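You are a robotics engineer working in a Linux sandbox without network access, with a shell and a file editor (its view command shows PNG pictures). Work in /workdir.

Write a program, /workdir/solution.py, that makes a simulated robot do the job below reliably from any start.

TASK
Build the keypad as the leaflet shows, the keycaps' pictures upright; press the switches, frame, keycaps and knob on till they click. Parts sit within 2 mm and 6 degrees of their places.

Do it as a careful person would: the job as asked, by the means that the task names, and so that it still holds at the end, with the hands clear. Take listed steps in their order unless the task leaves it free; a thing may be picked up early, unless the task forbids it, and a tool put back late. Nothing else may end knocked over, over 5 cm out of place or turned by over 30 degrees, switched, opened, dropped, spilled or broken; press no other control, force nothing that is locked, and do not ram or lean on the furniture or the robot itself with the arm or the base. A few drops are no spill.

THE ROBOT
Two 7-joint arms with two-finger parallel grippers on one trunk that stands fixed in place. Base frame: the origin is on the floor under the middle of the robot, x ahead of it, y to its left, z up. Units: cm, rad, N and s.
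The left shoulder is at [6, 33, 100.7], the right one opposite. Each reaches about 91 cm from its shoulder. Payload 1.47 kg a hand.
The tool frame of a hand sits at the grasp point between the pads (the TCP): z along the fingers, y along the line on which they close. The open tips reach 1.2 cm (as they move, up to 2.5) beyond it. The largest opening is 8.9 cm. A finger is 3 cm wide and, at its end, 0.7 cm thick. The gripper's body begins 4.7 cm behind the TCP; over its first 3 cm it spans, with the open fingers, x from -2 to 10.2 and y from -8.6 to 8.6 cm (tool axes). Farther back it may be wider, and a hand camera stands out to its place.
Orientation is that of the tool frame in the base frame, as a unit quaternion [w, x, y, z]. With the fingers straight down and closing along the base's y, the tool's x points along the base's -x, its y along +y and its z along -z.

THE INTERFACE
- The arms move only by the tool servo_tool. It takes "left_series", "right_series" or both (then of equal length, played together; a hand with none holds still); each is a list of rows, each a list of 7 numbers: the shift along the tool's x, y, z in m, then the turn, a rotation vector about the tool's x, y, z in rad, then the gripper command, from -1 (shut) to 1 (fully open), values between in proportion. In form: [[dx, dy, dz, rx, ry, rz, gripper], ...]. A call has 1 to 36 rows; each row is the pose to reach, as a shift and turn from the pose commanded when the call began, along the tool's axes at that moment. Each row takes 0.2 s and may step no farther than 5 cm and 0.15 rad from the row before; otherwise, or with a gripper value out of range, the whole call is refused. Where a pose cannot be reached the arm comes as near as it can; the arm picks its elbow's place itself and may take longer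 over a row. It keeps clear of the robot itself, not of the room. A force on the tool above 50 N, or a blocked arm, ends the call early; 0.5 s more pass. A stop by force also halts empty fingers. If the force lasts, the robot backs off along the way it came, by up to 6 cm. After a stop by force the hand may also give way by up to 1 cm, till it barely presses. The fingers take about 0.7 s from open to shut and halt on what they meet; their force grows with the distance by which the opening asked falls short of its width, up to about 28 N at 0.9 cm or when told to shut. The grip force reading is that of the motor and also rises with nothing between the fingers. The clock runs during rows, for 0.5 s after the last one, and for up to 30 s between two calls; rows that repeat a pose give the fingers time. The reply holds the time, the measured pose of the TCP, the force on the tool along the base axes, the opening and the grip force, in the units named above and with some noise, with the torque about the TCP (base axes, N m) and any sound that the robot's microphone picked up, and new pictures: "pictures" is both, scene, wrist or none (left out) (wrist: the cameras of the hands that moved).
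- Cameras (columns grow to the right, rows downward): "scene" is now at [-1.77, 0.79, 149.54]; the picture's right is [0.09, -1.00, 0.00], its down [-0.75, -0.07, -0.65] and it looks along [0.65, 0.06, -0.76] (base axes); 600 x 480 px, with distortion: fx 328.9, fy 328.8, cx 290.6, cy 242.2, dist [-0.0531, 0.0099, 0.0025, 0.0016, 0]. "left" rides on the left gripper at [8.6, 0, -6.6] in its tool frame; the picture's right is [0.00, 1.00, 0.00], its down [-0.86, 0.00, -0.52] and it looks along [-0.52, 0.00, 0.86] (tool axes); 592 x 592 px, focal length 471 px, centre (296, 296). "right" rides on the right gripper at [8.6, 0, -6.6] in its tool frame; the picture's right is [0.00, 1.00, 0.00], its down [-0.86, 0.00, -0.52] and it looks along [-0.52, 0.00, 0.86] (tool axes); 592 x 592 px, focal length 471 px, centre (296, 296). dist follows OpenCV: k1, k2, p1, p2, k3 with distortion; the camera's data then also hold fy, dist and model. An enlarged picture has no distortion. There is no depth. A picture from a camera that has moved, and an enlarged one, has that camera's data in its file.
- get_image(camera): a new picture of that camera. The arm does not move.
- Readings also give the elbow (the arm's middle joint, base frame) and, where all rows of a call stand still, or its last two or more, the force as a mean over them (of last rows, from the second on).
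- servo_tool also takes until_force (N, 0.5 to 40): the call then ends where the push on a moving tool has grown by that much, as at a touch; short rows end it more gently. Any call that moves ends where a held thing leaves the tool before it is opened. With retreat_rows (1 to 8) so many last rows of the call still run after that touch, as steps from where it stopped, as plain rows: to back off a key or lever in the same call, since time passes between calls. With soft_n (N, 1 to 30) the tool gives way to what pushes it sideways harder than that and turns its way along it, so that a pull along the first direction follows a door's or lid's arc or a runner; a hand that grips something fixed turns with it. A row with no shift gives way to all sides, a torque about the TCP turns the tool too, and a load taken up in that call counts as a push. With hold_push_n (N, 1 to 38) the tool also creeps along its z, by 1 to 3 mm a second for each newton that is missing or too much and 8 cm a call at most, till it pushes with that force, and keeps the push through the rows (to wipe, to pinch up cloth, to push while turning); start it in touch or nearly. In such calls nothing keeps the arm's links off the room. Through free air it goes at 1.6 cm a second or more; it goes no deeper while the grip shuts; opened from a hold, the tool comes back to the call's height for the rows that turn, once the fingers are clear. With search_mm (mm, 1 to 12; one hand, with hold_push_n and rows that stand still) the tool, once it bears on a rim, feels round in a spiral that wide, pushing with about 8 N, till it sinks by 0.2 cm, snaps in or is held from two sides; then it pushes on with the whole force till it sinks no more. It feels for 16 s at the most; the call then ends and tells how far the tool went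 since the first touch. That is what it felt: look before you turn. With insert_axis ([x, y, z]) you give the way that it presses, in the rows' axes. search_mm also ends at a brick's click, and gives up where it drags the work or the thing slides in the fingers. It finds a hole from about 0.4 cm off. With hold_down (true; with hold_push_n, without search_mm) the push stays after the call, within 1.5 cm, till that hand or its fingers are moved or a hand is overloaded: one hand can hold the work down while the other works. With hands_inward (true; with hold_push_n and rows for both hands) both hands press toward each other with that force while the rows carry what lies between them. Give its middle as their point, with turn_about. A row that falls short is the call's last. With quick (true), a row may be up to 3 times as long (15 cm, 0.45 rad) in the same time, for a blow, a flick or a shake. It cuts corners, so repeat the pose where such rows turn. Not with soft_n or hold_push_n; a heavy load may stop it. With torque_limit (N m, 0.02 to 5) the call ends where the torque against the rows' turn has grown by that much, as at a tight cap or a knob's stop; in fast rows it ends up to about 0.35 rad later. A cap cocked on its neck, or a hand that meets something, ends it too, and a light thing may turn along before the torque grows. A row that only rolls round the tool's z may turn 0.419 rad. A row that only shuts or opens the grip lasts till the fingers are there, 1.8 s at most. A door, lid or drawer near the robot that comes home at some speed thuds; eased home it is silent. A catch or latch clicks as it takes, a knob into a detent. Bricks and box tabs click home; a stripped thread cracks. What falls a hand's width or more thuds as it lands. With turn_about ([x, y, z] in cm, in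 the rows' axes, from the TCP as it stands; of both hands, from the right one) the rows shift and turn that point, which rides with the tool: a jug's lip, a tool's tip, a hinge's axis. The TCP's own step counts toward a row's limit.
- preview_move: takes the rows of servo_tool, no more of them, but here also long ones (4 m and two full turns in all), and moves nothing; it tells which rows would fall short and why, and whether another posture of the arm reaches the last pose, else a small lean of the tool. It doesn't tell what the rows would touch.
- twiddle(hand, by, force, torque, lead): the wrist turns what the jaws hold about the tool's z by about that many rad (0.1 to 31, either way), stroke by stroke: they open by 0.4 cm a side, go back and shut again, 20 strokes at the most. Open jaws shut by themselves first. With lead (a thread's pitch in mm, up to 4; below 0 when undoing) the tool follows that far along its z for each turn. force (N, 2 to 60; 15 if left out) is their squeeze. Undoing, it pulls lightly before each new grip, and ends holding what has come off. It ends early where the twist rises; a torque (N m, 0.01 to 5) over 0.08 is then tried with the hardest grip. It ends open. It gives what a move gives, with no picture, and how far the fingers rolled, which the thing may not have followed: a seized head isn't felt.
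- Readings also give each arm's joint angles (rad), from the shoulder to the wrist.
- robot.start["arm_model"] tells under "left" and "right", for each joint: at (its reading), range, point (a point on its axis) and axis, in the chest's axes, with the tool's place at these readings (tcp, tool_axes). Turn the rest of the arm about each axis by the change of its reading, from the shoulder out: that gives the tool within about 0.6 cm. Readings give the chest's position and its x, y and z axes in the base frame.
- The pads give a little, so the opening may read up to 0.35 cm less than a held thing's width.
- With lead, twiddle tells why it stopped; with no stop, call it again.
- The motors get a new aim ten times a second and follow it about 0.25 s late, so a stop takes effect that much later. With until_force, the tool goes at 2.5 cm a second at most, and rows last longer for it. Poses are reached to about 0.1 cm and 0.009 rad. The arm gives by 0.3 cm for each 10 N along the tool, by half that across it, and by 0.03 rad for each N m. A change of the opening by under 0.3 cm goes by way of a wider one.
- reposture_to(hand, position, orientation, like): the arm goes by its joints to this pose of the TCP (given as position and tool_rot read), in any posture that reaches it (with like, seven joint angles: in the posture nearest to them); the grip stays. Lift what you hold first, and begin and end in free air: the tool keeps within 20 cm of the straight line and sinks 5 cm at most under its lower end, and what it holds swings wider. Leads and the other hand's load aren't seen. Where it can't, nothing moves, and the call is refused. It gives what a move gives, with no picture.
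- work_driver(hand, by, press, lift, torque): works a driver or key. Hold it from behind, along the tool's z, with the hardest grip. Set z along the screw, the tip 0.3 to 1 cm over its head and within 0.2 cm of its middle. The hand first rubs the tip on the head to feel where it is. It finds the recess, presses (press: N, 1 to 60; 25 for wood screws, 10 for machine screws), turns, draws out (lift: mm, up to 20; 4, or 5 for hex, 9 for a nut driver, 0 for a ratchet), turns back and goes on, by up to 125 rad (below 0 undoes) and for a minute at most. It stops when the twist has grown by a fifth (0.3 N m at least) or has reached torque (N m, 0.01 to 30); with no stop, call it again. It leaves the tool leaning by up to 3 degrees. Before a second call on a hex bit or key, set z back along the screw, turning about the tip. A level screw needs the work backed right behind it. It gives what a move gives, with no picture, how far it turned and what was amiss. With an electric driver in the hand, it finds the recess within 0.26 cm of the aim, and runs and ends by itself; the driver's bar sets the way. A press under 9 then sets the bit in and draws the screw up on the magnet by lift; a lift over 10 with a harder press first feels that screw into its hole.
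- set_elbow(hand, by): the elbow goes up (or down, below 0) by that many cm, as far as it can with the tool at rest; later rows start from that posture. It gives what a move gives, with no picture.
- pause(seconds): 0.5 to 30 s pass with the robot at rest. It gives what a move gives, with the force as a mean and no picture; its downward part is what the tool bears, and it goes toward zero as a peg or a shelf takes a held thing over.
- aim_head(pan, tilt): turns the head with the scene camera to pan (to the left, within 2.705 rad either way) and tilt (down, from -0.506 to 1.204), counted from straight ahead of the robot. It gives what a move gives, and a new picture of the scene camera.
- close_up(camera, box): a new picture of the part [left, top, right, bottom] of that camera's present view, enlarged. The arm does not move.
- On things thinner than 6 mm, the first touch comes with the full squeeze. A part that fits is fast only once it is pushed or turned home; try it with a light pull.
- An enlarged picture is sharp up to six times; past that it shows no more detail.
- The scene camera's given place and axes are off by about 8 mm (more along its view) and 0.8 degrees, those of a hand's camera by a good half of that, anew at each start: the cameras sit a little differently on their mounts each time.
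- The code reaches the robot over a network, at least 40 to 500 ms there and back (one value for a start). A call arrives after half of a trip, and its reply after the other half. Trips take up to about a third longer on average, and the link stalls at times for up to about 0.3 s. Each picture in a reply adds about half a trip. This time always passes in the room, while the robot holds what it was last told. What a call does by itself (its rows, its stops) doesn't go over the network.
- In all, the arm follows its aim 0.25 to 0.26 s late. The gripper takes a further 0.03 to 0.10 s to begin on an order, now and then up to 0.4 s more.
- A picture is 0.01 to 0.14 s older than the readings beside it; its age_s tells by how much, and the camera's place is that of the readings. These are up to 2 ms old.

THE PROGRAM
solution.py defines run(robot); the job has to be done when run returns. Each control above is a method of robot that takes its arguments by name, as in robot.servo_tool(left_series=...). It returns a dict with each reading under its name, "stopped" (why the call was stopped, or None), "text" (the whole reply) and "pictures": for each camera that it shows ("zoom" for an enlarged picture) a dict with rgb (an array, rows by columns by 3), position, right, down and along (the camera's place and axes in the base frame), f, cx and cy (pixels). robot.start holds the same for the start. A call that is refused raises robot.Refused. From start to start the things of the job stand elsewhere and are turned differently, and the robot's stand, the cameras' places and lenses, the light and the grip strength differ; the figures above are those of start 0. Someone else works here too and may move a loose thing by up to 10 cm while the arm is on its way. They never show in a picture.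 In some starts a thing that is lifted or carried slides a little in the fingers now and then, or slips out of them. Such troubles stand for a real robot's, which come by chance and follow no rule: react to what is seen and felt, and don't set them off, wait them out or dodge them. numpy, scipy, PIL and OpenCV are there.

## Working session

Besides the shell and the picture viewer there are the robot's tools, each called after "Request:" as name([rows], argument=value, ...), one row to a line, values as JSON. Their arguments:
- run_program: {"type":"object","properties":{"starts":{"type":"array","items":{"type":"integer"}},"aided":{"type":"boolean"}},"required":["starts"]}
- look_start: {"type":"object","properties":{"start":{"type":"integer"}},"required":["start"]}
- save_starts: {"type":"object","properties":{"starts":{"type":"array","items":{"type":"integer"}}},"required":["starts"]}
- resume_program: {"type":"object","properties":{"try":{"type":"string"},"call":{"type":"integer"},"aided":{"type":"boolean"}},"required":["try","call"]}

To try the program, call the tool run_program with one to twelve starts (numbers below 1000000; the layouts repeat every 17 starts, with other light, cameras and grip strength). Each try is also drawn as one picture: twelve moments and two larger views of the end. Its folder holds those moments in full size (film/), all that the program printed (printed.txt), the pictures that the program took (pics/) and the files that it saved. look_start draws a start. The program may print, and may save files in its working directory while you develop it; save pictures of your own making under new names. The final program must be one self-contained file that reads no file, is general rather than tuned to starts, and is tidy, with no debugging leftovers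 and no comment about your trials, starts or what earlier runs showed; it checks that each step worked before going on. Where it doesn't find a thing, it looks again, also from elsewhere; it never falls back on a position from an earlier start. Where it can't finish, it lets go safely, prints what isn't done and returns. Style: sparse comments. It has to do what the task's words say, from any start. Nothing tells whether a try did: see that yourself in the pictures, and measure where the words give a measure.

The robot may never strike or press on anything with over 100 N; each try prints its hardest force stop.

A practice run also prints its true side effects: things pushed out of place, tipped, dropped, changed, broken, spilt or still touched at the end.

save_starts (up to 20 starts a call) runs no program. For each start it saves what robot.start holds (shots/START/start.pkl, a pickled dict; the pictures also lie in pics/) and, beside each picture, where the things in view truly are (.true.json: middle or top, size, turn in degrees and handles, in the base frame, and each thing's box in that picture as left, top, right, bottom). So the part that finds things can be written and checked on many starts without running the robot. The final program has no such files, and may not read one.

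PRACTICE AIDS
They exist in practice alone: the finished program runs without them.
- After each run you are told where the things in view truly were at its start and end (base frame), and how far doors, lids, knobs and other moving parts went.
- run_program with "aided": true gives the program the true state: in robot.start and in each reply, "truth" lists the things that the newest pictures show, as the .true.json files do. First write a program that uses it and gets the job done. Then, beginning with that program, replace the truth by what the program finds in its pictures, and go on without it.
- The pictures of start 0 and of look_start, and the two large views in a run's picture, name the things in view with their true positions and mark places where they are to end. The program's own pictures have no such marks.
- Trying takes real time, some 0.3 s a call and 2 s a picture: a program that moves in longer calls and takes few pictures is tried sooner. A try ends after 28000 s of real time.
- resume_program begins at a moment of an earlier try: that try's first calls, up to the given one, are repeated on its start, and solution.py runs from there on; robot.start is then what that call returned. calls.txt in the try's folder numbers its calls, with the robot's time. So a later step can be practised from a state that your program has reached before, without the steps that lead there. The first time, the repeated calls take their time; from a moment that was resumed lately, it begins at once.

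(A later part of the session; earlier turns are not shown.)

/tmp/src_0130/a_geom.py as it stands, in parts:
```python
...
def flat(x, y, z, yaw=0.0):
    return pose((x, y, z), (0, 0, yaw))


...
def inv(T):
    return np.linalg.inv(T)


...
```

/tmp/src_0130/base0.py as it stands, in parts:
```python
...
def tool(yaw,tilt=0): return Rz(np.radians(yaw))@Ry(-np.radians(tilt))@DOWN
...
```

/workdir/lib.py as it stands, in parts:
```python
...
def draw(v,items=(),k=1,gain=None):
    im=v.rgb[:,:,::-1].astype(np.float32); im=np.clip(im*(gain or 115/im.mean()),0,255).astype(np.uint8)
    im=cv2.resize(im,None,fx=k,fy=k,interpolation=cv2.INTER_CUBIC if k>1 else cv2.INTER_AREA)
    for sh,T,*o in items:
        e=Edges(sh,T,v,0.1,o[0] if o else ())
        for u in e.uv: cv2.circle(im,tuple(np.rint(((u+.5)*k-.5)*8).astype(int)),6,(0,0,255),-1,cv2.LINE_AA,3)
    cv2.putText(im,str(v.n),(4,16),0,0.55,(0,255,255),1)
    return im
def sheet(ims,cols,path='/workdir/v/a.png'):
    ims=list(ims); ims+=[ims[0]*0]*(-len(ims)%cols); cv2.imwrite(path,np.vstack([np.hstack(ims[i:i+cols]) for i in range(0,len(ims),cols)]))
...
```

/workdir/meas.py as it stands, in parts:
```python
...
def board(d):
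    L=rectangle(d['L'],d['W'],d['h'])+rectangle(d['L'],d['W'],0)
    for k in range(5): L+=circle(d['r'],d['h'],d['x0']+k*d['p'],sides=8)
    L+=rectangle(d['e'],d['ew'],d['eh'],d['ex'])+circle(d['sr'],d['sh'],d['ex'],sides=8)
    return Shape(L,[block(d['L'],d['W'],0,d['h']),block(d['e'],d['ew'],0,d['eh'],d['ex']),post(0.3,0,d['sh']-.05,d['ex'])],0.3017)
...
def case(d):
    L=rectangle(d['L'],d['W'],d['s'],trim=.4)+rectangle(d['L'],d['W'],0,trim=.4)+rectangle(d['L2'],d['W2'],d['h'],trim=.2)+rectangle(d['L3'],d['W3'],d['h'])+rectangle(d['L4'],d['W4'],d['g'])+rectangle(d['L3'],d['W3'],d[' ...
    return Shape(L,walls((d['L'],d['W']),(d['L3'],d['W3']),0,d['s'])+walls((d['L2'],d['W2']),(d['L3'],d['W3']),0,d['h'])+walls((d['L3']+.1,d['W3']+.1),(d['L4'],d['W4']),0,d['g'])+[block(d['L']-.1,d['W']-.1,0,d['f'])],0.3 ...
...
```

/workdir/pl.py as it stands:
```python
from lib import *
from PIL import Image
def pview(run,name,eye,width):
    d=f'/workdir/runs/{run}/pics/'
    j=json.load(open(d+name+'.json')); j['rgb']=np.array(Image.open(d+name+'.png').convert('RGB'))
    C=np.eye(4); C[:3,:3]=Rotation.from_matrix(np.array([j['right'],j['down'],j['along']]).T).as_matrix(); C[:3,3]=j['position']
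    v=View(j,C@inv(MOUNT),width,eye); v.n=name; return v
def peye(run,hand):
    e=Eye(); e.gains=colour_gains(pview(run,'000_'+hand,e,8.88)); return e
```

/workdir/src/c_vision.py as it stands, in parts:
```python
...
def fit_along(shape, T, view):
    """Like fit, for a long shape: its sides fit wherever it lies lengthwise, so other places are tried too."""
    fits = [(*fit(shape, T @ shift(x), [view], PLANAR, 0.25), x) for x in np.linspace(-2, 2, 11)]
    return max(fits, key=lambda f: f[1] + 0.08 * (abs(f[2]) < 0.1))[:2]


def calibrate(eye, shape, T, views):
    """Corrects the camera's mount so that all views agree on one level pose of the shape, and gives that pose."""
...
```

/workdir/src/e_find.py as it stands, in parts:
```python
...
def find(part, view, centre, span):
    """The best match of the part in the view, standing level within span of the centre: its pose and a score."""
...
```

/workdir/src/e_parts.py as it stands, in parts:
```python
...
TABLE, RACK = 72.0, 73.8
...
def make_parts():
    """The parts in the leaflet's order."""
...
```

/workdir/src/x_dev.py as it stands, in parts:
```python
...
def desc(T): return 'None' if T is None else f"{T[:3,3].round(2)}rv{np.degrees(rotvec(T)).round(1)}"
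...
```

View /workdir/v/a.png

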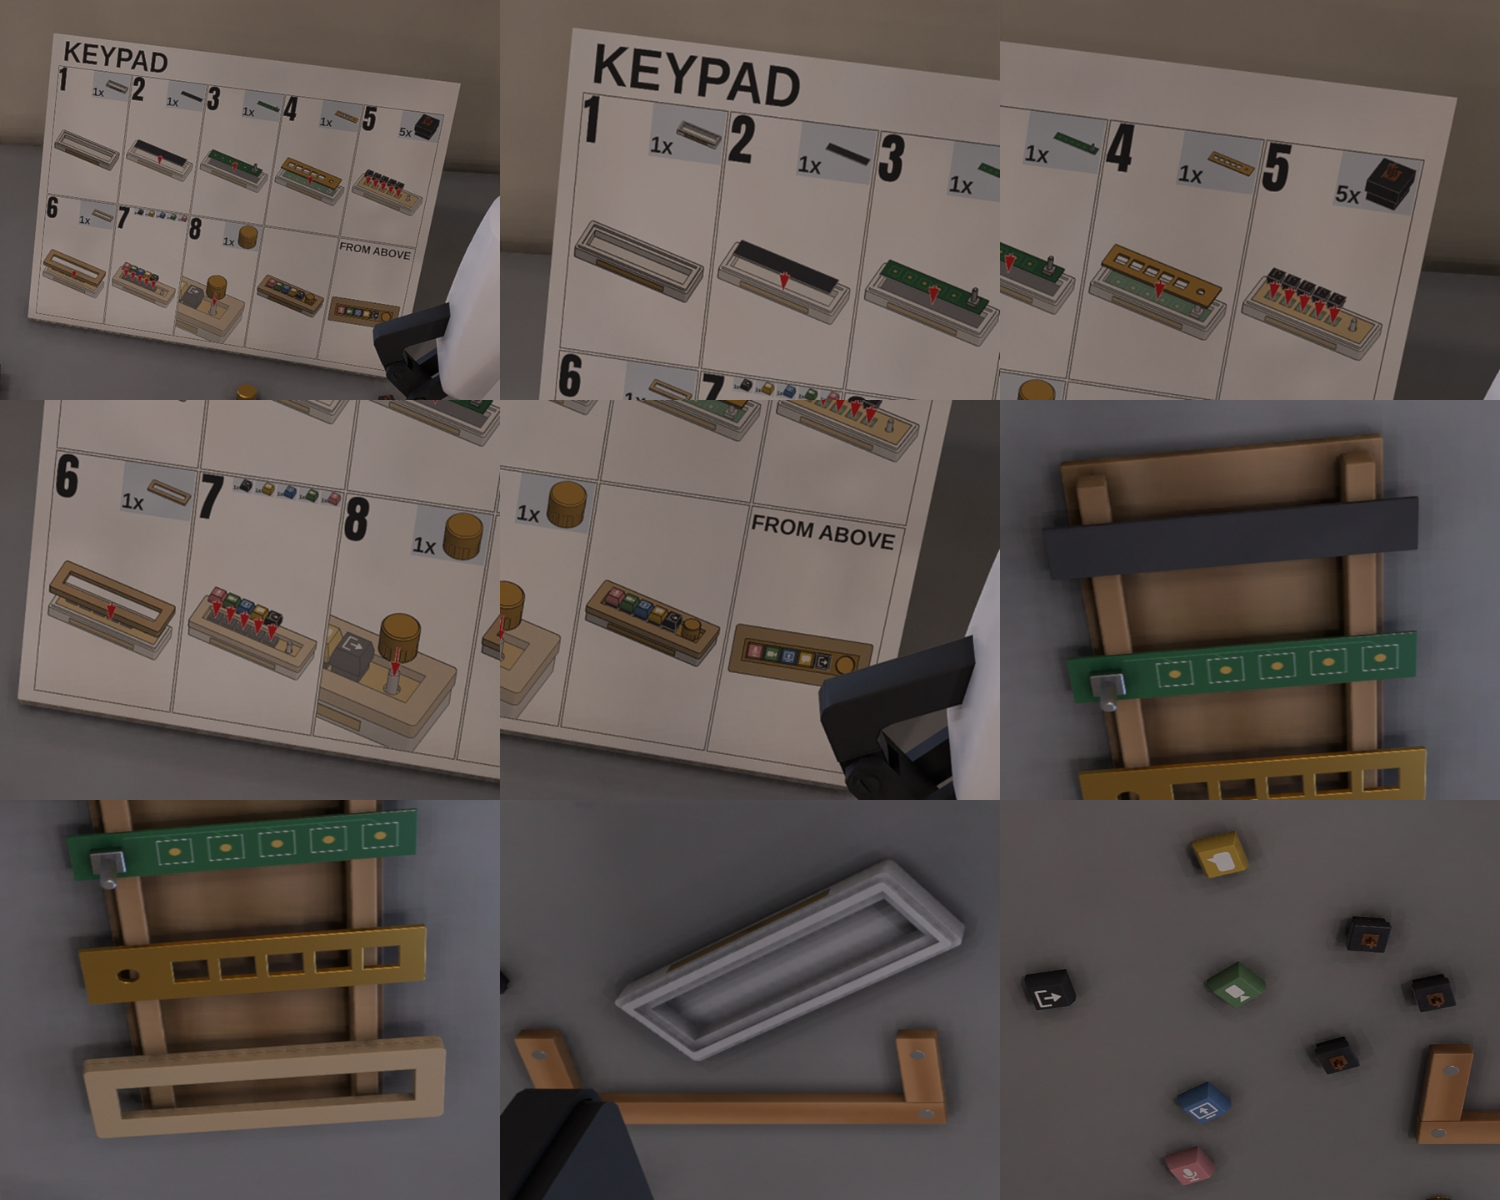

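Request:
run_program(starts=[621,622,623,626,627,629,630,632,634,635,636,641], aided=false)

```text
start 621: the program ran to its end; ended at 1419 s after 724 calls; force stops 0; side effects: none; picture: runs/041_start621/film.png
truly, at the start (base frame, cm): keypad case middle [70.0, 4.0, 72.9], turned -90.0 degrees; damping pad middle [55.3, 23.8, 73.9], turned -76.0 degrees; circuit board middle [62.1, 25.5, 74.9], turned -76.0 degrees; brass plate middle [69.3, 27.4, 73.9], turned -76.0 degrees; key switch middle [61.5, -15.5, 72.8], turned -71.0 degrees; keycap middle [50.3, 7.9, 72.6], turned 60.0 degrees; key switch middle [77.3, -11.5, 72.8], turned -154.0 degrees; keycap middle [58.4, 8.8, 72.6], turned -74.0 degrees; key switch middle [60.2, -2.7, 72.8], turned -21.0 degrees; keycap middle [62.0, -31.1, 72.6], turned -26.0 degrees; key switch middle [60.5, -10.0, 72.8], turned -107.0 degrees; keycap middle [68.0, -35.4, 72.6], turned 171.0 degrees; key switch middle [68.2, -21.6, 72.8], turned -103.0 degrees; keycap middle [57.6, -25.4, 72.6], turned -159.0 degrees; top frame middle [77.9, 29.6, 74.2], turned -76.0 degrees; volume knob middle [83.3, -24.5, 72.9], turned 174.0 degrees
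truly, at the end (base frame, cm): keypad case middle [55.3, -2.4, 72.9], turned -87.0 degrees; circuit board middle [55.3, -2.4, 73.9], turned -87.0 degrees; brass plate middle [55.3, -2.3, 73.6], turned -87.0 degrees; key switch middle [55.3, -2.9, 74.0], turned -89.0 degrees; keycap middle [55.1, 2.8, 75.0], turned -87.0 degrees; key switch middle [55.3, -1.0, 74.0], turned -177.0 degrees; keycap middle [55.2, 0.9, 75.0], turned -88.0 degrees; key switch middle [55.1, 2.8, 74.0], turned -87.0 degrees; keycap middle [55.3, -1.0, 75.0], turned -88.0 degrees; key switch middle [55.4, -4.8, 74.0], turned -178.0 degrees; keycap middle [55.3, -2.9, 75.0], turned -87.0 degrees; key switch middle [55.2, 0.9, 74.0], turned -88.0 degrees; keycap middle [55.4, -4.8, 75.0], turned -87.0 degrees; top frame middle [55.3, -2.4, 73.9], turned -87.0 degrees; volume knob middle [55.5, -7.4, 74.8], turned -155.0 degrees; parts rest middle [66.9, 26.8, 72.9], turned -76.0 degrees
the screen is not where it was
the exit has slid in the fingers
The keypad is built.

start 622: the program ran to its end; ended at 1102 s after 584 calls; force stops 0; side effects: none; picture: runs/041_start622/film.png
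truly, at the start (base frame, cm): keypad case middle [70.0, -6.0, 72.9], turned -90.0 degrees; damping pad middle [56.1, 19.2, 73.9], turned -87.0 degrees; circuit board middle [63.1, 19.6, 74.9], turned -87.0 degrees; brass plate middle [70.6, 20.0, 73.9], turned -87.0 degrees; key switch middle [73.5, -20.2, 72.8], turned -146.0 degrees; keycap middle [72.0, -31.4, 72.6], turned 110.0 degrees; key switch middle [71.8, 8.0, 72.8], turned -87.0 degrees; keycap middle [53.5, -21.2, 72.6], turned 120.0 degrees; key switch middle [61.3, 0.3, 72.8], turned 32.0 degrees; keycap middle [81.2, -0.7, 72.6], turned 106.0 degrees; key switch middle [62.2, -22.3, 72.8], turned -117.0 degrees; keycap middle [83.2, -20.6, 72.6], turned 64.0 degrees; key switch middle [54.1, -4.4, 72.8], turned -149.0 degrees; keycap middle [55.8, -35.8, 72.6], turned -9.0 degrees; top frame middle [79.4, 20.4, 74.2], turned -87.0 degrees; volume knob middle [59.5, -6.6, 72.9], turned 96.0 degrees
truly, at the end (base frame, cm): keypad case middle [55.3, 2.6, 72.9], turned -96.0 degrees; circuit board middle [55.4, 2.6, 73.9], turned -96.0 degrees; brass plate middle [55.4, 2.6, 73.6], turned -96.0 degrees; key switch middle [55.3, 2.0, 74.0], turned -97.0 degrees; keycap middle [55.9, 7.7, 75.0], turned -96.0 degrees; key switch middle [55.1, 0.1, 74.0], turned -7.0 degrees; keycap middle [55.7, 5.8, 75.0], turned -96.0 degrees; key switch middle [55.9, 7.7, 74.0], turned -5.0 degrees; keycap middle [55.5, 3.9, 75.0], turned -96.0 degrees; key switch middle [55.5, 3.9, 74.0], turned -96.0 degrees; keycap middle [55.3, 2.0, 75.0], turned -96.0 degrees; key switch middle [55.7, 5.8, 74.0], turned 174.0 degrees; keycap middle [55.1, 0.1, 75.0], turned -97.0 degrees; top frame middle [55.3, 2.6,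 73.9], turned -96.0 degrees; volume knob middle [54.9, -2.4, 74.8], turned 60.0 degrees; parts rest middle [68.1, 19.8, 72.9], turned -87.0 degrees
The keypad is built.

start 623: the program ran to its end; ended at 1566 s after 827 calls; force stops 0; side effects: none; picture: runs/041_start623/film.png
truly, at the start (base frame, cm): keypad case middle [64.9, 0.9, 72.9], turned 88.0 degrees; damping pad middle [55.9, 29.5, 73.9], turned -114.0 degrees; circuit board middle [62.3, 26.7, 74.9], turned -114.0 degrees; brass plate middle [69.2, 23.6, 73.9], turned -114.0 degrees; key switch middle [82.5, 2.1, 72.8], turned -15.0 degrees; keycap middle [64.2, -22.4, 72.6], turned -156.0 degrees; key switch middle [54.7, -8.7, 72.8], turned 124.0 degrees; keycap middle [71.3, -21.4, 72.6], turned 8.0 degrees; key switch middle [57.7, -25.0, 72.8], turned 81.0 degrees; keycap middle [75.0, -29.5, 72.6], turned -21.0 degrees; key switch middle [75.8, -13.6, 72.8], turned -106.0 degrees; keycap middle [56.4, -15.2, 72.6], turned 125.0 degrees; key switch middle [56.8, 3.9, 72.8], turned 91.0 degrees; keycap middle [76.7, -21.3, 72.6], turned -20.0 degrees; top frame middle [77.3, 20.1, 74.2], turned -114.0 degrees; volume knob middle [49.7, 4.1, 72.9], turned -112.0 degrees
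truly, at the end (base frame, cm): keypad case middle [56.6, 3.6, 72.9], turned -83.0 degrees; circuit board middle [56.6, 3.6, 73.9], turned -83.0 degrees; brass plate middle [56.6, 3.6, 73.6], turned -83.0 degrees; key switch middle [56.5, 4.9, 74.0], turned -83.0 degrees; keycap middle [56.0, 8.6, 75.1], turned -83.0 degrees; key switch middle [56.0, 8.6, 74.1], turned 94.0 degrees; keycap middle [56.3, 6.7, 75.0], turned -83.0 degrees; key switch middle [56.3, 6.7, 74.0], turned 95.0 degrees; keycap middle [56.5, 4.8, 75.0], turned -84.0 degrees; key switch middle [56.9, 1.1, 74.0], turned -83.0 degrees; keycap middle [56.7, 3.0, 75.0], turned -83.0 degrees; key switch middle [56.7, 3.0, 74.0], turned -176.0 degrees; keycap middle [56.9, 1.1, 75.0], turned -83.0 degrees; top frame middle [56.6, 3.6, 73.9], turned -83.0 degrees; volume knob middle [57.2, -1.4, 74.8], turned 165.0 degrees; parts rest middle [66.9, 24.6, 72.9], turned -114.0 degrees
the left hand did not get through (stopped in row 12 (left hand): the held thing left the tool; the commanded pose is now the measured one)
the left hand did not arrive (stopped in row 6 (left hand): the held thing left the tool; the commanded pose is now the measured one)
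the switch has slid in the fingers
the switch has slid in the fingers
the switch has slid in the fingers
The keypad is built.

start 626: the program ran to its end; ended at 1130 s after 618 calls; force stops 0; side effects: none; picture: runs/041_start626/film.png
truly, at the start (base frame, cm): keypad case middle [57.2, 8.1, 72.9], turned 30.0 degrees; damping pad middle [57.1, 30.7, 73.9], turned -107.0 degrees; circuit board middle [63.8, 28.6, 74.9], turned -107.0 degrees; brass plate middle [70.9, 26.3, 73.9], turned -107.0 degrees; key switch middle [60.0, -13.4, 72.8], turned 131.0 degrees; keycap middle [84.3, 6.7, 72.6], turned -117.0 degrees; key switch middle [70.2, 3.4, 72.8], turned 0.0 degrees; keycap middle [77.5, -28.4, 72.6], turned -130.0 degrees; key switch middle [80.0, -4.3, 72.8], turned -156.0 degrees; keycap middle [73.2, -15.3, 72.6], turned -147.0 degrees; key switch middle [59.1, -7.1, 72.8], turned -78.0 degrees; keycap middle [64.2, -1.7, 72.6], turned 24.0 degrees; key switch middle [57.6, -22.5, 72.8], turned -118.0 degrees; keycap middle [70.7, -21.7, 72.6], turned -114.0 degrees; top frame middle [79.3, 23.7, 74.2], turned -107.0 degrees; volume knob middle [52.9, -2.1, 72.9], turned -127.0 degrees
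truly, at the end (base frame, cm): keypad case middle [57.1, 4.5, 72.9], turned -74.0 degrees; circuit board middle [57.1, 4.5, 73.9], turned -74.0 degrees; brass plate middle [57.1, 4.5, 73.6], turned -74.0 degrees; key switch middle [55.7, 9.4, 74.0], turned -164.0 degrees; keycap middle [55.7, 9.4, 75.0], turned -74.0 degrees; key switch middle [56.2, 7.6, 74.0], turned 104.0 degrees; keycap middle [56.2, 7.6, 75.0], turned -74.0 degrees; key switch middle [57.3, 3.9, 74.0], turned -165.0 degrees; keycap middle [56.7, 5.8, 75.0], turned -74.0 degrees; key switch middle [57.8, 2.1, 74.0], turned -74.0 degrees; keycap middle [57.3, 3.9, 75.0], turned -74.0 degrees; key switch middle [56.7, 5.8, 74.0], turned -74.0 degrees; keycap middle [57.8, 2.1, 75.0], turned -74.0 degrees; top frame middle [57.1, 4.5, 73.9], turned -74.0 degrees; volume knob middle [58.5, -0.4, 74.8], turned -51.0 degrees; parts rest middle [68.6, 27.1, 72.9], turned -107.0 degrees
the screen has slid in the fingers
The keypad is built.

start 627: the program ran to its end; ended at 1459 s after 750 calls; force stops 0; side effects: none; picture: runs/041_start627/film.png
truly, at the start (base frame, cm): keypad case middle [70.0, 4.0, 72.9], turned -90.0 degrees; damping pad middle [56.7, 29.5, 73.9], turned -98.0 degrees; circuit board middle [63.6, 28.6, 74.9], turned -98.0 degrees; brass plate middle [71.0, 27.6, 73.9], turned -98.0 degrees; key switch middle [78.6, 8.2, 72.8], turned 43.0 degrees; keycap middle [58.0, -14.2, 72.6], turned -134.0 degrees; key switch middle [57.5, 9.4, 72.8], turned 65.0 degrees; keycap middle [62.1, -9.9, 72.6], turned 140.0 degrees; key switch middle [63.6, -0.9, 72.8], turned 127.0 degrees; keycap middle [57.4, 0.9, 72.6], turned -57.0 degrees; keycap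 middle [69.8, 17.4, 72.6], turned -175.0 degrees; key switch middle [62.6, -19.5, 72.8], turned -104.0 degrees; keycap middle [74.2, -16.1, 72.6], turned -145.0 degrees; top frame middle [79.8, 26.4, 74.2], turned -98.0 degrees; volume knob middle [51.3, -0.8, 72.9], turned -59.0 degrees; parts rest middle [68.5, 27.9, 72.9], turned -98.0 degrees
truly, at the end (base frame, cm): keypad case middle [57.0, -2.7, 72.9], turned -95.0 degrees; circuit board middle [57.0, -2.7, 73.9], turned -95.0 degrees; brass plate middle [57.0, -2.7, 73.6], turned -95.0 degrees; keycap middle [57.5, 2.4, 75.0], turned -95.0 degrees; keycap middle [57.3, 0.5, 75.0], turned -95.0 degrees; keycap middle [57.1, -1.4, 75.0], turned -95.0 degrees; key switch middle [57.0, -3.3, 74.0], turned -95.0 degrees; keycap middle [57.0, -3.3, 75.0], turned -95.0 degrees; key switch middle [56.8, -5.2, 74.0], turned -95.0 degrees; keycap middle [56.8, -5.2, 75.0], turned -95.0 degrees; top frame middle [57.0, -2.7, 73.9], turned -95.0 degrees; volume knob middle [56.6, -7.7, 74.8], turned -154.0 degrees; parts rest middle [68.5, 27.9, 72.9], turned -98.0 degrees
the left hand did not get through (stopped in row 9 (left hand): the held thing left the tool; the commanded pose is now the measured one)
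the switch has slid in the fingers
the switch has moved
the left hand did not arrive (stopped in row 3 (left hand): the held thing left the tool; the commanded pose is now the measured one)
The keypad is built.

start 629: the program ran to its end; ended at 1233 s after 639 calls; force stops 0; side effects: none; picture: runs/041_start629/film.png
truly, at the start (base frame, cm): keypad case middle [62.7, 7.6, 72.9], turned -57.0 degrees; damping pad middle [54.7, 27.1, 73.9], turned -83.0 degrees; circuit board middle [61.6, 27.9, 74.9], turned -83.0 degrees; brass plate middle [69.1, 28.9, 73.9], turned -83.0 degrees; key switch middle [51.1, 0.9, 72.8], turned -30.0 degrees; keycap middle [76.6, -16.0, 72.6], turned 117.0 degrees; key switch middle [60.3, -8.9, 72.8], turned -7.0 degrees; keycap middle [63.5, -14.2, 72.6], turned 42.0 degrees; key switch middle [81.7, -18.6, 72.8], turned 104.0 degrees; keycap middle [71.7, -15.4, 72.6], turned 127.0 degrees; key switch middle [63.9, -5.9, 72.8], turned -73.0 degrees; keycap middle [55.8, -15.0, 72.6], turned 18.0 degrees; key switch middle [68.1, -9.6, 72.8], turned 114.0 degrees; keycap middle [63.8, -22.0, 72.6], turned 102.0 degrees; top frame middle [77.8, 29.9, 74.2], turned -83.0 degrees; volume knob middle [80.8, -3.7, 72.9], turned -125.0 degrees
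truly, at the end (base frame, cm): keypad case middle [59.0, 4.5, 72.9], turned -63.0 degrees; circuit board middle [59.0, 4.6, 73.9], turned -63.0 degrees; brass plate middle [58.9, 4.5, 73.6], turned -63.0 degrees; key switch middle [59.2, 4.0, 74.0], turned -63.0 degrees; keycap middle [56.6, 9.1, 75.0], turned -63.0 degrees; key switch middle [57.5, 7.4, 74.0], turned 27.0 degrees; keycap middle [57.5, 7.4, 75.0], turned -63.0 degrees; key switch middle [58.3, 5.7, 74.0], turned 117.0 degrees; keycap middle [58.4, 5.7, 75.0], turned -63.0 degrees; key switch middle [56.6, 9.1, 74.0], turned -153.0 degrees; keycap middle [59.2, 4.0, 75.0], turned -63.0 degrees; key switch middle [60.1, 2.3, 74.0], turned 116.0 degrees; keycap middle [60.1, 2.3, 75.0], turned -63.0 degrees; top frame middle [59.0, 4.5, 73.9], turned -63.0 degrees; volume knob middle [61.3, 0.0, 74.8], turned -128.0 degrees; parts rest middle [66.6, 28.6, 72.9], turned -83.0 degrees
The keypad is built.

start 630: the program ran to its end; ended at 1147 s after 619 calls; force stops 0; side effects: none; picture: runs/041_start630/film.png
truly, at the start (base frame, cm): keypad case middle [70.0, -6.0, 72.9], turned -90.0 degrees; damping pad middle [57.4, 18.1, 73.9], turned -88.0 degrees; circuit board middle [64.4, 18.3, 74.9], turned -88.0 degrees; brass plate middle [71.9, 18.5, 73.9], turned -88.0 degrees; key switch middle [75.6, -22.5, 72.8], turned 84.0 degrees; keycap middle [69.5, -18.6, 72.6], turned -81.0 degrees; key switch middle [52.2, -24.0, 72.8], turned -151.0 degrees; keycap middle [78.7, -7.6, 72.6], turned -5.0 degrees; key switch middle [72.0, -33.7, 72.8], turned 66.0 degrees; keycap middle [64.3, -1.2, 72.6], turned 79.0 degrees; key switch middle [52.1, -9.9, 72.8],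 turned -57.0 degrees; keycap middle [56.5, -8.4, 72.6], turned -51.0 degrees; key switch middle [63.3, -33.8, 72.8], turned 120.0 degrees; keycap middle [59.5, -4.6, 72.6], turned 95.0 degrees; top frame middle [80.7, 18.7, 74.2], turned -88.0 degrees; volume knob middle [81.0, 1.6, 72.9], turned 109.0 degrees
truly, at the end (base frame, cm): keypad case middle [54.4, 2.0, 72.9], turned -99.0 degrees; circuit board middle [54.4, 1.9, 73.9], turned -99.0 degrees; brass plate middle [54.4, 2.0, 73.6], turned -99.0 degrees; key switch middle [54.3, 1.3, 74.0], turned 80.0 degrees; keycap middle [55.3, 7.0, 75.0], turned -100.0 degrees; key switch middle [54.6, 3.2, 74.0], turned -98.0 degrees; keycap middle [54.9, 5.1, 75.0], turned -99.0 degrees; key switch middle [54.0, -0.5, 74.0], turned 81.0 degrees; keycap middle [54.6, 3.2, 75.0], turned -100.0 degrees; key switch middle [55.3, 7.0, 74.1], turned -7.0 degrees; keycap middle [54.3, 1.3, 75.0], turned -101.0 degrees; key switch middle [54.9, 5.1, 74.0], turned 172.0 degrees; keycap middle [54.0, -0.5, 75.0], turned -100.0 degrees; top frame middle [54.4, 2.0, 73.9], turned -99.0 degrees; volume knob middle [53.6, -3.1, 74.8], turned 97.0 degrees; parts rest middle [69.4, 18.4, 72.9], turned -88.0 degrees
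the knob is not where it was
The keypad is built.

start 632: the program ran to its end; ended at 1062 s after 588 calls; force stops 0; side effects: none; picture: runs/041_start632/film.png
truly, at the start (base frame, cm): keypad case middle [55.9, -43.1, 72.9], turned -135.0 degrees; damping pad middle [58.9, -18.3, 73.9], turned -127.0 degrees; circuit board middle [64.5, -22.4, 74.9], turned -127.0 degrees; brass plate middle [70.5, -26.9, 73.9], turned -127.0 degrees; key switch middle [37.3, -48.1, 72.8], turned 138.0 degrees; keycap middle [35.5, -64.9, 72.6], turned -123.0 degrees; key switch middle [50.0, -34.2, 72.8], turned 85.0 degrees; key switch middle [50.5, -24.0, 72.8], turned -166.0 degrees; keycap middle [37.7, -55.1, 72.6], turned 14.0 degrees; key switch middle [40.4, -50.2, 72.8], turned -107.0 degrees; key switch middle [44.0, -60.6, 72.8], turned -15.0 degrees; keycap middle [62.5, -50.4, 72.6], turned 90.0 degrees; top frame middle [77.6, -32.2, 74.2], turned -127.0 degrees; volume knob middle [44.8, -43.3, 72.9], turned -138.0 degrees; leaflet middle [70.3, -67.3, 85.3], turned -130.0 degrees; parts rest middle [68.5, -25.4, 72.9], turned -127.0 degrees
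truly, at the end (base frame, cm): keypad case middle [53.5, -39.3, 72.9], turned -116.0 degrees; damping pad middle [53.6, -39.4, 72.6], turned -116.0 degrees; circuit board middle [53.5, -39.4, 73.9], turned -116.0 degrees; brass plate middle [53.5, -39.3, 73.6], turned -116.0 degrees; key switch middle [54.1, -38.1, 74.0], turned 64.0 degrees; keycap middle [55.8, -34.7, 75.0], turned -116.0 degrees; key switch middle [53.3, -39.8, 74.0], turned 154.0 degrees; keycap middle [54.9, -36.4, 75.0], turned -117.0 degrees; key switch middle [55.8, -34.7, 74.0], turned 154.0 degrees; keycap middle [54.1, -38.1, 75.0], turned -116.0 degrees; key switch middle [52.4, -41.6, 74.0], turned -116.0 degrees; keycap middle [53.3, -39.8, 75.0], turned -115.0 degrees; key switch middle [54.9, -36.4, 74.0], turned -27.0 degrees; keycap middle [52.4, -41.6, 75.0], turned -116.0 degrees; top frame middle [53.5, -39.3, 73.9], turned -116.0 degrees; volume knob middle [51.3, -43.9, 74.8], turned -73.0 degrees
the right hand did not get through (stopped in row 10 (right hand): the held thing left the tool; the commanded pose is now the measured one)
The keypad is built.

start 634: the program ran to its end; ended at 1654 s after 735 calls; force stops 0; side effects: none; picture: runs/041_start634/film.png
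truly, at the start (base frame, cm): keypad case middle [70.0, 4.0, 72.9], turned -90.0 degrees; damping pad middle [57.7, 26.1, 73.9], turned -95.0 degrees; circuit board middle [64.6, 25.5, 74.9], turned -95.0 degrees; brass plate middle [72.1, 24.9, 73.9], turned -95.0 degrees; key switch middle [55.2, 14.5, 72.8], turned 50.0 degrees; keycap middle [67.9, -18.0, 72.6], turned -59.0 degrees; key switch middle [63.6, 0.6, 72.8], turned -155.0 degrees; keycap middle [81.0, -3.5, 72.6], turned -82.0 degrees; key switch middle [59.4, 14.6, 72.8], turned -6.0 degrees; keycap middle [57.3, -0.9, 72.6], turned 94.0 degrees; key switch middle [54.5, 3.2, 72.8], turned -57.0 degrees; keycap middle [82.4, -21.5, 72.6], turned 54.0 degrees; key switch middle [65.1, -23.7, 72.8], turned -28.0 degrees; keycap middle [81.8, 11.5, 72.6], turned 144.0 degrees; top frame middle [80.9, 24.2, 74.2], turned -95.0 degrees; volume knob middle [56.9, -18.0, 72.9], turned -128.0 degrees
truly, at the end (base frame, cm): keypad case middle [57.1, 2.3, 72.9], turned -90.0 degrees; circuit board middle [57.0, 2.4, 73.9], turned -89.0 degrees; brass plate middle [57.1, 2.4, 73.6], turned -90.0 degrees; keycap middle [57.1, 7.5, 75.0], turned -90.0 degrees; keycap middle [57.1, 5.6, 75.0], turned -90.0 degrees; keycap middle [57.1, 3.7, 75.0], turned -90.0 degrees; key switch middle [57.1, -0.1, 74.0], turned -180.0 degrees; keycap middle [57.1, 1.8, 75.0], turned -90.0 degrees; keycap middle [57.1, -0.1, 75.0], turned -90.0 degrees; top frame middle [57.1, 2.3, 73.9], turned 90.0 degrees; volume knob middle [57.1, -2.7, 74.8], turned -128.0 degrees; parts rest middle [69.6, 25.1, 72.9], turned -95.0 degrees
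the board has moved
the left hand did not get through (stopped in row 9 (left hand): the held thing left the tool; the commanded pose is now the measured one)
the left hand did not get through (stopped in row 10 (left hand): the held thing left the tool; the commanded pose is now the measured one)
The keypad is built.

start 635: the program ran to its end; ended at 1126 s after 649 calls; force stops 0; side effects: none; picture: runs/041_start635/film.png
truly, at the start (base frame, cm): keypad case middle [66.9, 2.1, 72.9], turned -114.0 degrees; damping pad middle [57.3, 25.5, 73.9], turned -102.0 degrees; circuit board middle [64.2, 24.1, 74.9], turned -102.0 degrees; brass plate middle [71.5, 22.5, 73.9], turned -102.0 degrees; key switch middle [55.5, 9.4, 72.8], turned 136.0 degrees; keycap middle [81.0, -5.1, 72.6], turned -133.0 degrees; key switch middle [58.2, -7.1, 72.8], turned -37.0 degrees; keycap middle [56.4, -14.4, 72.6], turned 102.0 degrees; key switch middle [85.8, 0.2, 72.8], turned 105.0 degrees; keycap middle [73.7, -29.9, 72.6], turned 40.0 degrees; key switch middle [76.8, 2.2, 72.8], turned -108.0 degrees; keycap middle [53.7, -6.2, 72.6], turned -145.0 degrees; key switch middle [66.0, -23.1, 72.8], turned 171.0 degrees; keycap middle [73.4, -23.3, 72.6], turned 31.0 degrees; top frame middle [80.1, 20.7, 74.2], turned -102.0 degrees; volume knob middle [57.3, -21.9, 72.9], turned 46.0 degrees
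truly, at the end (base frame, cm): keypad case middle [59.4, 4.1, 72.9], turned -53.0 degrees; circuit board middle [59.5, 4.2, 73.9], turned -53.0 degrees; brass plate middle [59.5, 4.2, 73.6], turned -53.0 degrees; key switch middle [56.4, 8.3, 74.0], turned 128.0 degrees; keycap middle [56.4, 8.3, 75.0], turned -53.0 degrees; key switch middle [58.7, 5.2, 74.0], turned -52.0 degrees; keycap middle [57.5, 6.7, 75.0], turned -53.0 degrees; key switch middle [59.8, 3.7, 74.0], turned 126.0 degrees; keycap middle [58.7, 5.2, 75.0], turned -53.0 degrees; key switch middle [61.0, 2.2, 74.0], turned -144.0 degrees; keycap middle [59.8, 3.7, 75.0], turned -53.0 degrees; key switch middle [57.5, 6.7, 74.0], turned -141.0 degrees; keycap middle [61.0, 2.2, 75.0], turned -53.0 degrees; top frame middle [59.4, 4.1, 73.9], turned -53.0 degrees; volume knob middle [62.5, 0.1, 74.8], turned 53.0 degrees; parts rest middle [69.1, 23.0, 72.9], turned -102.0 degrees
The keypad is built.

start 636: the program ran to its end; ended at 1136 s after 632 calls; force stops 0; side effects: none; picture: runs/041_start636/film.png
truly, at the start (base frame, cm): keypad case middle [63.3, 1.7, 72.9], turned -172.0 degrees; damping pad middle [54.5, 28.9, 73.9], turned -98.0 degrees; circuit board middle [61.4, 27.9, 74.9], turned -98.0 degrees; brass plate middle [68.9, 27.0, 73.9], turned -98.0 degrees; key switch middle [58.4, -14.7, 72.8], turned 117.0 degrees; keycap middle [65.0, -18.1, 72.6], turned -42.0 degrees; key switch middle [54.8, -27.1, 72.8], turned 25.0 degrees; keycap middle [51.5, -19.4, 72.6], turned 48.0 degrees; key switch middle [80.4, -5.1, 72.8], turned -18.0 degrees; keycap middle [59.8, -5.6, 72.6], turned 134.0 degrees; key switch middle [67.7, -13.7, 72.8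], turned -91.0 degrees; keycap middle [62.4, -31.7, 72.6], turned -136.0 degrees; key switch middle [59.3, -19.4, 72.8], turned -51.0 degrees; keycap middle [78.4, 13.0, 72.6], turned -156.0 degrees; top frame middle [77.6, 25.8, 74.2], turned -98.0 degrees; volume knob middle [61.0, 8.8, 72.9], turned 91.0 degrees
truly, at the end (base frame, cm): keypad case middle [54.3, -1.6, 72.9], turned -99.0 degrees; circuit board middle [54.3, -1.6, 73.9], turned -99.0 degrees; brass plate middle [54.3, -1.5, 73.6], turned -99.0 degrees; key switch middle [54.5, -0.3, 74.0], turned 168.0 degrees; keycap middle [55.1, 3.5, 75.0], turned -99.0 degrees; key switch middle [55.1, 3.5, 74.0], turned 80.0 degrees; keycap middle [54.8, 1.6, 75.0], turned -99.0 degrees; key switch middle [53.9, -4.0, 74.0], turned -10.0 degrees; keycap middle [54.5, -0.3, 75.0], turned -100.0 degrees; key switch middle [54.2, -2.1, 74.0], turned -99.0 degrees; keycap middle [54.2, -2.1, 75.0], turned -99.0 degrees; key switch middle [54.8, 1.6, 74.0], turned -10.0 degrees; keycap middle [53.9, -4.0, 75.0], turned -99.0 degrees; top frame middle [54.3, -1.6, 73.9], turned -99.0 degrees; volume knob middle [53.5, -6.6, 74.8], turned 82.0 degrees; parts rest middle [66.4, 27.3, 72.9], turned -98.0 degrees
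the left hand did not arrive (stopped in row 3 (left hand): the held thing left the tool; the commanded pose is now the measured one)
the chat is not gripped as it should be
The keypad is built.

start 641: the program ran to its end; ended at 1212 s after 632 calls; force stops 0; side effects: none; picture: runs/041_start641/film.png
truly, at the start (base frame, cm): keypad case middle [70.0, -1.0, 72.9], turned -90.0 degrees; damping pad middle [57.9, 24.3, 73.9], turned -90.0 degrees; circuit board middle [64.9, 24.3, 74.9], turned -90.0 degrees; brass plate middle [72.4, 24.4, 73.9], turned -90.0 degrees; key switch middle [75.6, 3.4, 73.0], turned -64.0 degrees; keycap middle [58.4, -9.8, 72.6], turned -92.0 degrees; key switch middle [70.8, -13.9, 72.8], turned -144.0 degrees; keycap middle [68.8, -23.1, 72.6], turned -50.0 degrees; key switch middle [72.7, -27.3, 72.8], turned 98.0 degrees; keycap middle [62.3, -4.9, 72.6], turned -105.0 degrees; key switch middle [66.3, -14.3, 72.8], turned -55.0 degrees; keycap middle [57.7, -18.5, 72.6], turned 55.0 degrees; key switch middle [83.0, -9.4, 72.8], turned 4.0 degrees; keycap middle [69.4, -32.9, 72.6], turned 8.0 degrees; top frame middle [81.2, 24.4, 74.2], turned -90.0 degrees; volume knob middle [53.2, -23.3, 72.9], turned -155.0 degrees
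truly, at the end (base frame, cm): keypad case middle [57.0, 1.5, 72.9], turned -99.0 degrees; circuit board middle [57.1, 1.5, 73.9], turned -99.0 degrees; brass plate middle [57.1, 1.6, 73.6], turned -99.0 degrees; key switch middle [56.7, -0.9, 74.0], turned -98.0 degrees; keycap middle [57.9, 6.6, 75.0], turned -99.0 degrees; key switch middle [57.6, 4.7, 74.0], turned -100.0 degrees; keycap middle [57.6, 4.7, 75.0], turned -99.0 degrees; key switch middle [57.3, 2.9, 74.0], turned 81.0 degrees; keycap middle [57.3, 2.9, 75.0], turned -99.0 degrees; key switch middle [57.9, 6.6, 74.0], turned -9.0 degrees; keycap middle [57.0, 1.0, 75.0], turned -98.0 degrees; key switch middle [57.0, 1.0, 74.0], turned -10.0 degrees; keycap middle [56.7, -0.9, 75.0], turned -99.0 degrees; top frame middle [57.0, 1.5, 73.9], turned -99.0 degrees; volume knob middle [56.3, -3.5, 74.8], turned -169.0 degrees; parts rest middle [69.9, 24.4, 72.9], turned -90.0 degrees
the switch has moved
the right hand did not arrive (stopped in row 6 (right hand): the held thing left the tool; the commanded pose is now the measured one)
The keypad is built.
```

```bash
cd /workdir; ls runs/041_start634/pics/*.png | xargs -n1 basename | sed 's/.png//' | tr '\n' ' '; echo; awk '{printf "%s:%s:%s ", $1, $2, substr($4,1,3)}' runs/041_start634/calls.txt | cut -c1-14000 | tr ' ' '\n' | awk -F: '$1>=380' | tr '\n' ' '
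```

```text
000_left 000_right 000_scene 012_right 018_right 022_right 024_right 027_right 029_right 032_right 034_right 040_right 044_right 048_right 052_right 056_right 060_right 063_zoom 064_zoom 065_zoom 068_zoom 069_zoom 073_zoom 074_zoom 078_zoom 079_zoom 080_zoom 081_zoom 085_zoom 086_zoom 095_left 098_left 102_left 105_left 108_left 112_left 116_zoom 133_zoom 153_zoom 171_left 175_left 178_zoom 190_left 214_zoom 222_zoom 231_left 269_zoom 279_left 319_zoom 327_left 328_zoom 348_zoom 358_left 359_zoom 377_zoom 386_right 387_zoom 403_zoom 410_left 411_zoom 426_zoom 440_left 442_left 444_left 447_left 449_left 450_zoom 452_zoom 453_zoom 454_zoom 456_zoom 458_zoom 461_zoom 469_left 470_zoom 481_zoom 501_zoom 509_left 525_zoom 534_right 535_zoom 554_zoom 571_zoom 579_right 580_zoom 601_zoom 614_left 616_left 618_left 620_left 622_left 623_zoom 625_zoom 626_zoom 627_zoom 628_zoom 630_zoom 632_zoom 636_zoom 652_zoom 659_left 660_zoom 679_zoom 697_zoom 706_right 707_zoom 723_zoom 742_zoom 750_left 751_zoom 769_zoom 776_right 777_zoom 789_right 
380:866.1:ser 381:867.8:ser 382:869.4:ser 383:871.5:ser 384:873.7:ser 385:876.6:ser 386:878.2:ser 387:880.3:ser 388:882.2:ser 389:884.4:ser 390:889.7:ser 391:892.0:ser 392:892.6:get 393:896.2:ser 394:896.8:get 395:900.4:ser 396:900.9:get 397:904.7:ser 398:905.1:get 399:908.8:ser 400:909.3:get 401:911.0:clo 402:915.6:ser 403:916.1:clo 404:916.8:clo 405:918.4:clo 406:923.1:ser 407:923.6:clo 408:928.2:ser 409:928.7:clo 410:934.9:ser 411:936.5:ser 412:937.1:clo 413:939.3:ser 414:942.2:ser 415:944.4:ser 416:946.6:ser 417:951.8:ser 418:953.5:ser 419:954.1:get 420:954.9:clo 421:957.4:ser 422:959.0:ser 423:960.6:ser 424:965.3:ser 425:967.3:ser 426:969.1:ser 427:971.3:ser 428:973.0:ser 429:976.4:ser 430:978.0:ser 431:978.5:clo 432:981.6:ser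 433:984.4:ser 434:986.0:ser 435:987.6:ser 436:989.3:ser 437:991.3:ser 438:993.1:ser 439:996.3:ser 440:997.8:ser 441:999.5:ser 442:1001.8:ser 443:1003.8:ser 444:1005.6:ser 445:1007.8:ser 446:1009.4:ser 447:1015.2:ser 448:1017.1:ser 449:1018.7:ser 450:1019.2:clo 451:1022.6:ser 452:1025.4:ser 453:1027.4:ser 454:1029.0:ser 455:1034.7:ser 456:1036.5:ser 457:1039.3:ser 458:1039.8:get 459:1044.2:ser 460:1046.2:ser 461:1047.8:ser 462:1051.0:ser 463:1053.0:ser 464:1054.8:ser 465:1057.0:ser 466:1058.7:ser 467:1061.0:ser 468:1063.7:rep 469:1065.6:rep 470:1068.0:rep 471:1072.0:ser 472:1073.8:ser 473:1074.3:clo 474:1076.7:ser 475:1079.6:ser 476:1081.2:ser 477:1082.8:ser 478:1084.8:ser 479:1087.0:ser 480:1091.4:ser 481:1093.2:ser 482:1093.7:get 483:1094.4:clo 484:1096.9:ser 485:1098.5:ser 486:1100.2:ser 487:1101.8:ser 488:1103.3:ser 489:1105.0:ser 490:1106.6:ser 491:1108.2:ser 492:1109.8:ser 493:1111.4:ser 494:1115.0:ser 495:1117.0:ser 496:1118.9:ser 497:1121.1:ser 498:1122.7:ser 499:1127.6:ser 500:1129.7:ser 501:1130.2:clo 502:1132.4:ser 503:1135.4:ser 504:1137.1:ser 505:1139.1:ser 506:1141.5:ser 507:1143.5:ser 508:1146.7:ser 509:1148.3:ser 510:1150.7:ser 511:1153.2:ser 512:1155.2:ser 513:1157.0:ser 514:1159.2:ser 515:1160.8:ser 516:1165.8:ser 517:1167.6:ser 518:1168.1:clo 519:1170.2:ser 520:1173.0:ser 521:1175.1:ser 522:1177.2:ser 523:1180.7:ser 524:1182.5:ser 525:1182.9:get 526:1183.8:clo 527:1186.3:ser 528:1188.0:ser 529:1189.7:ser 530:1191.3:ser 531:1192.8:ser 532:1194.4:ser 533:1196.0:ser 534:1197.6:ser 535:1201.2:ser 536:1203.2:ser 537:1205.0:ser 538:1207.1:ser 539:1208.7:ser 540:1211.0:ser 541:1213.2:rep 542:1215.5:rep 543:1217.8:rep 544:1220.1:rep 545:1225.3:ser 546:1227.1:ser 547:1227.7:clo 548:1230.0:ser 549:1233.0:ser 550:1235.1:ser 551:1237.5:ser 552:1240.9:ser 553:1242.6:ser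 554:1244.8:ser 555:1246.6:ser 556:1248.8:ser 557:1254.0:ser 558:1255.8:ser 559:1256.4:get 560:1260.1:ser 561:1260.6:get 562:1264.3:ser 563:1264.8:get 564:1268.7:ser 565:1269.2:get 566:1272.9:ser 567:1273.5:get 568:1275.7:clo 569:1279.4:ser 570:1279.9:clo 571:1280.7:clo 572:1281.5:clo 573:1282.2:clo 574:1285.9:ser 575:1286.3:clo 576:1291.7:ser 577:1292.2:clo 578:1298.4:ser 579:1301.7:ser 580:1303.5:ser 581:1303.9:clo 582:1306.2:ser 583:1309.0:ser 584:1311.3:ser 585:1314.0:ser 586:1316.1:ser 587:1317.7:ser 588:1320.3:ser 589:1323.1:ser 590:1325.1:ser 591:1326.9:ser 592:1329.1:ser 593:1330.7:ser 594:1334.7:ser 595:1336.4:ser 596:1337.0:clo 597:1339.2:ser 598:1342.0:ser 599:1344.1:ser 600:1346.5:ser 601:1352.1:ser 602:1353.9:ser 603:1354.4:get 604:1355.1:clo 605:1357.7:ser 606:1359.4:ser 607:1363.3:ser 608:1365.2:ser 609:1367.0:ser 610:1369.2:ser 611:1370.9:ser 612:1373.2:ser 613:1375.9:rep 614:1378.7:rep 615:1381.5:rep 616:1383.4:rep 617:1385.0:rep 618:1386.7:rep 619:1393.1:ser 620:1396.3:ser 621:1398.3:ser 622:1398.9:clo 623:1401.2:ser 624:1404.1:ser 625:1405.7:ser 626:1408.0:ser 627:1410.5:ser 628:1412.6:ser 629:1415.3:ser 630:1417.1:ser 631:1418.7:ser 632:1421.1:ser 633:1423.6:ser 634:1425.7:ser 635:1427.5:ser 636:1429.6:ser 637:1431.5:ser 638:1436.8:ser 639:1438.8:ser 640:1439.3:clo 641:1441.5:ser 642:1444.5:ser 643:1446.7:ser 644:1449.0:ser 645:1450.9:ser 646:1456.8:ser 647:1458.6:ser 648:1459.1:get 649:1459.9:clo 650:1462.5:ser 651:1464.1:ser 652:1465.7:ser 653:1469.4:ser 654:1471.4:ser 655:1473.2:ser 656:1475.4:ser 657:1477.0:ser 658:1479.2:ser 659:1483.0:rep 660:1486.9:rep 661:1489.3:rep 662:1491.0:rep 663:1498.2:ser 664:1500.2:ser 665:1500.7:clo 666:1502.9:ser 667:1505.9:ser 668:1508.3:ser 669:1510.9:ser 670:1512.7:ser 671:1514.5:ser 672:1516.2:rep 673:1519.3:ser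 674:1520.9:ser 675:1523.2:ser 676:1525.8:ser 677:1527.9:ser 678:1529.6:ser 679:1531.8:ser 680:1533.5:ser 681:1536.3:ser 682:1538.1:ser 683:1538.5:clo 684:1540.8:ser 685:1543.7:ser 686:1545.5:ser 687:1547.7:ser 688:1549.8:ser 689:1555.2:ser 690:1557.0:ser 691:1557.6:get 692:1558.4:clo 693:1561.0:ser 694:1562.6:ser 695:1564.2:ser 696:1565.8:ser 697:1569.5:ser 698:1571.4:ser 699:1573.2:ser 700:1575.4:ser 701:1577.1:ser 702:1579.4:ser 703:1582.1:rep 704:1584.8:rep 705:1587.6:rep 706:1589.4:rep 707:1591.1:rep 708:1595.2:ser 709:1596.8:ser 710:1597.3:clo 711:1599.3:ser 712:1602.3:ser 713:1604.5:ser 714:1606.7:ser 715:1610.1:ser 716:1611.7:ser 717:1612.3:get 718:1613.0:clo 719:1615.6:ser 720:1617.2:ser 721:1618.8:ser 722:1620.5:ser 723:1625.5:ser 724:1627.5:ser 725:1629.3:ser 726:1631.5:ser 727:1633.1:ser 728:1637.2:ser 729:1637.7:get 730:1644.0:ser 731:1645.8:ser 732:1648.1:ser 733:1649.9:ser 734:1651.7:rep 735:1653.7:rep 
```

View /workdir/runs/041_start634/film.png

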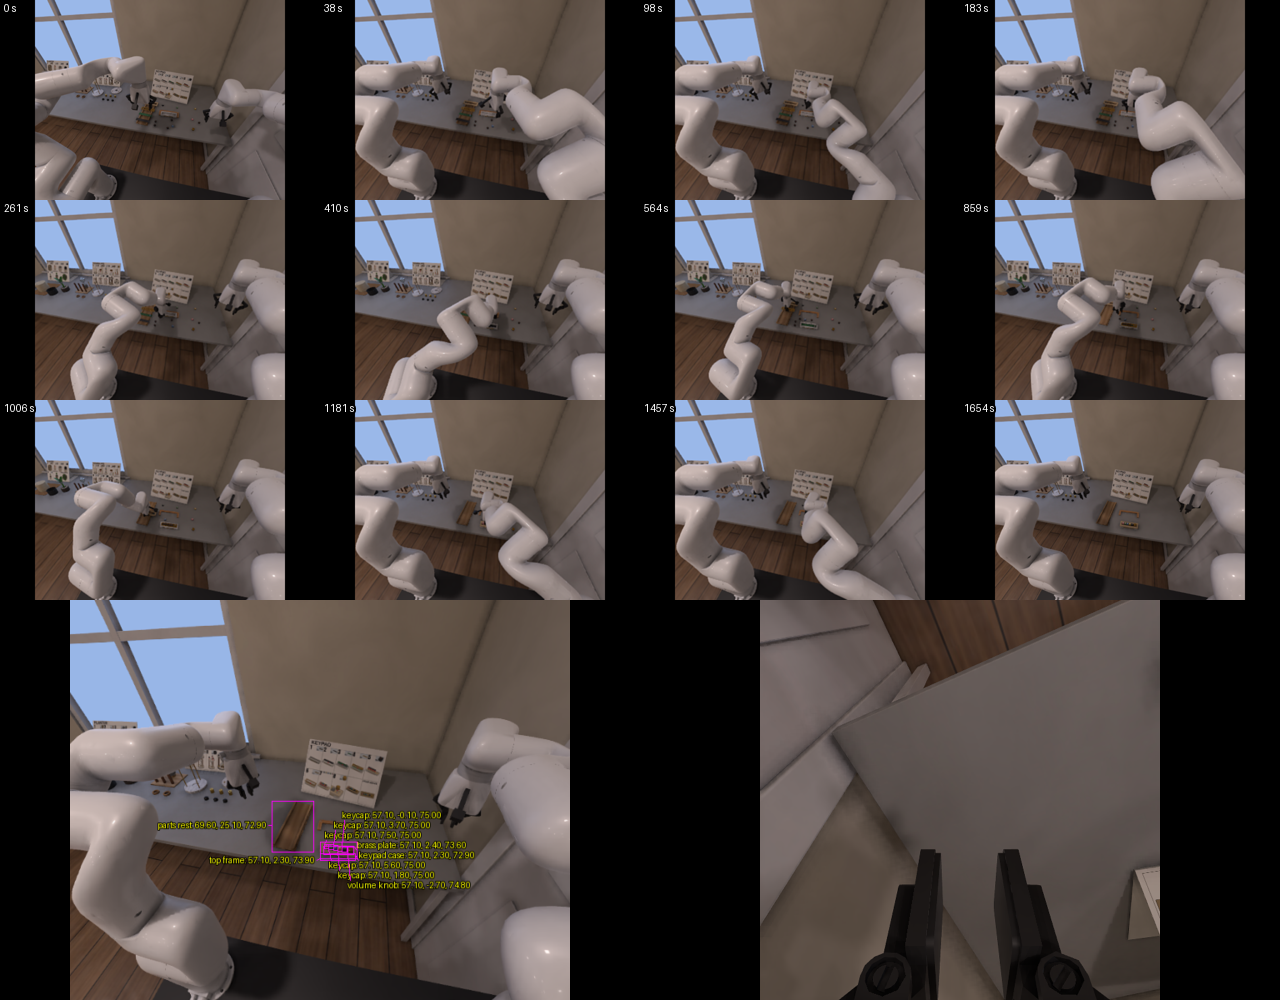

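```bash
cd /workdir && export OMP_NUM_THREADS=1 && cat > /tmp/p4.py <<'E'
import sys; sys.path.insert(0,'/workdir')
from pl import *
run='041_start634'
R=peye(run,'right')
P=make_parts(); case=P[0]; board=P[2]
c0=flat(70,4,72,np.radians(-90))
print(desc(calibrate(R,case.shape,c0,[pview(run,f'{n:03d}_right',R,8.88) for n in (40,44,48,52,56,60)])))
true=flat(64.6,25.5,RACK,np.radians(-95)); ims=[]
for n in (34,32,29,27,24,22,18,12):
    v=pview(run,f'{n:03d}_right',R,8.88)
    T,s=find(board,v,np.r_[v.tool[:2,3]-14*v.tool[:2,0],RACK],32)
    print(n,None if T is None else desc(inv(true)@T),round(s,2))
    if s>0.5:
        for f in board.flips:
            S,a=fit_along(board.shape,T@f,v); print('    ',desc(inv(true)@S),round(a,2))
        ims.append(draw(v,[(board.shape,T)]))
L=peye(run,'left')
ims+=[draw(pview(run,f'{n}_zoom',L,2.6)) for n in (214,222)]+[draw(pview(run,'789_right',R,8.88))]
sheet(ims,3)
E
python3 /tmp/p4.py
```

```text
[69.906  4.008 72.   ]rv[  0.     0.   -89.63]
34 [ 1.912 -0.246  0.   ]rv[  -0.     -0.   -179.12] 0.59
     [ 0.05  -0.258  0.   ]rv[  -0.     -0.   -179.47] 0.89
     [ 0.057 -0.256  0.   ]rv[0.   0.   0.45] 1.0
32 None 0.0
29 None 0.0
27 None 0.0
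24 None 0.0
22 None 0.0
18 None 0.0
12 [ 0.444 -0.294  0.   ]rv[0.   0.   0.68] 0.32
```

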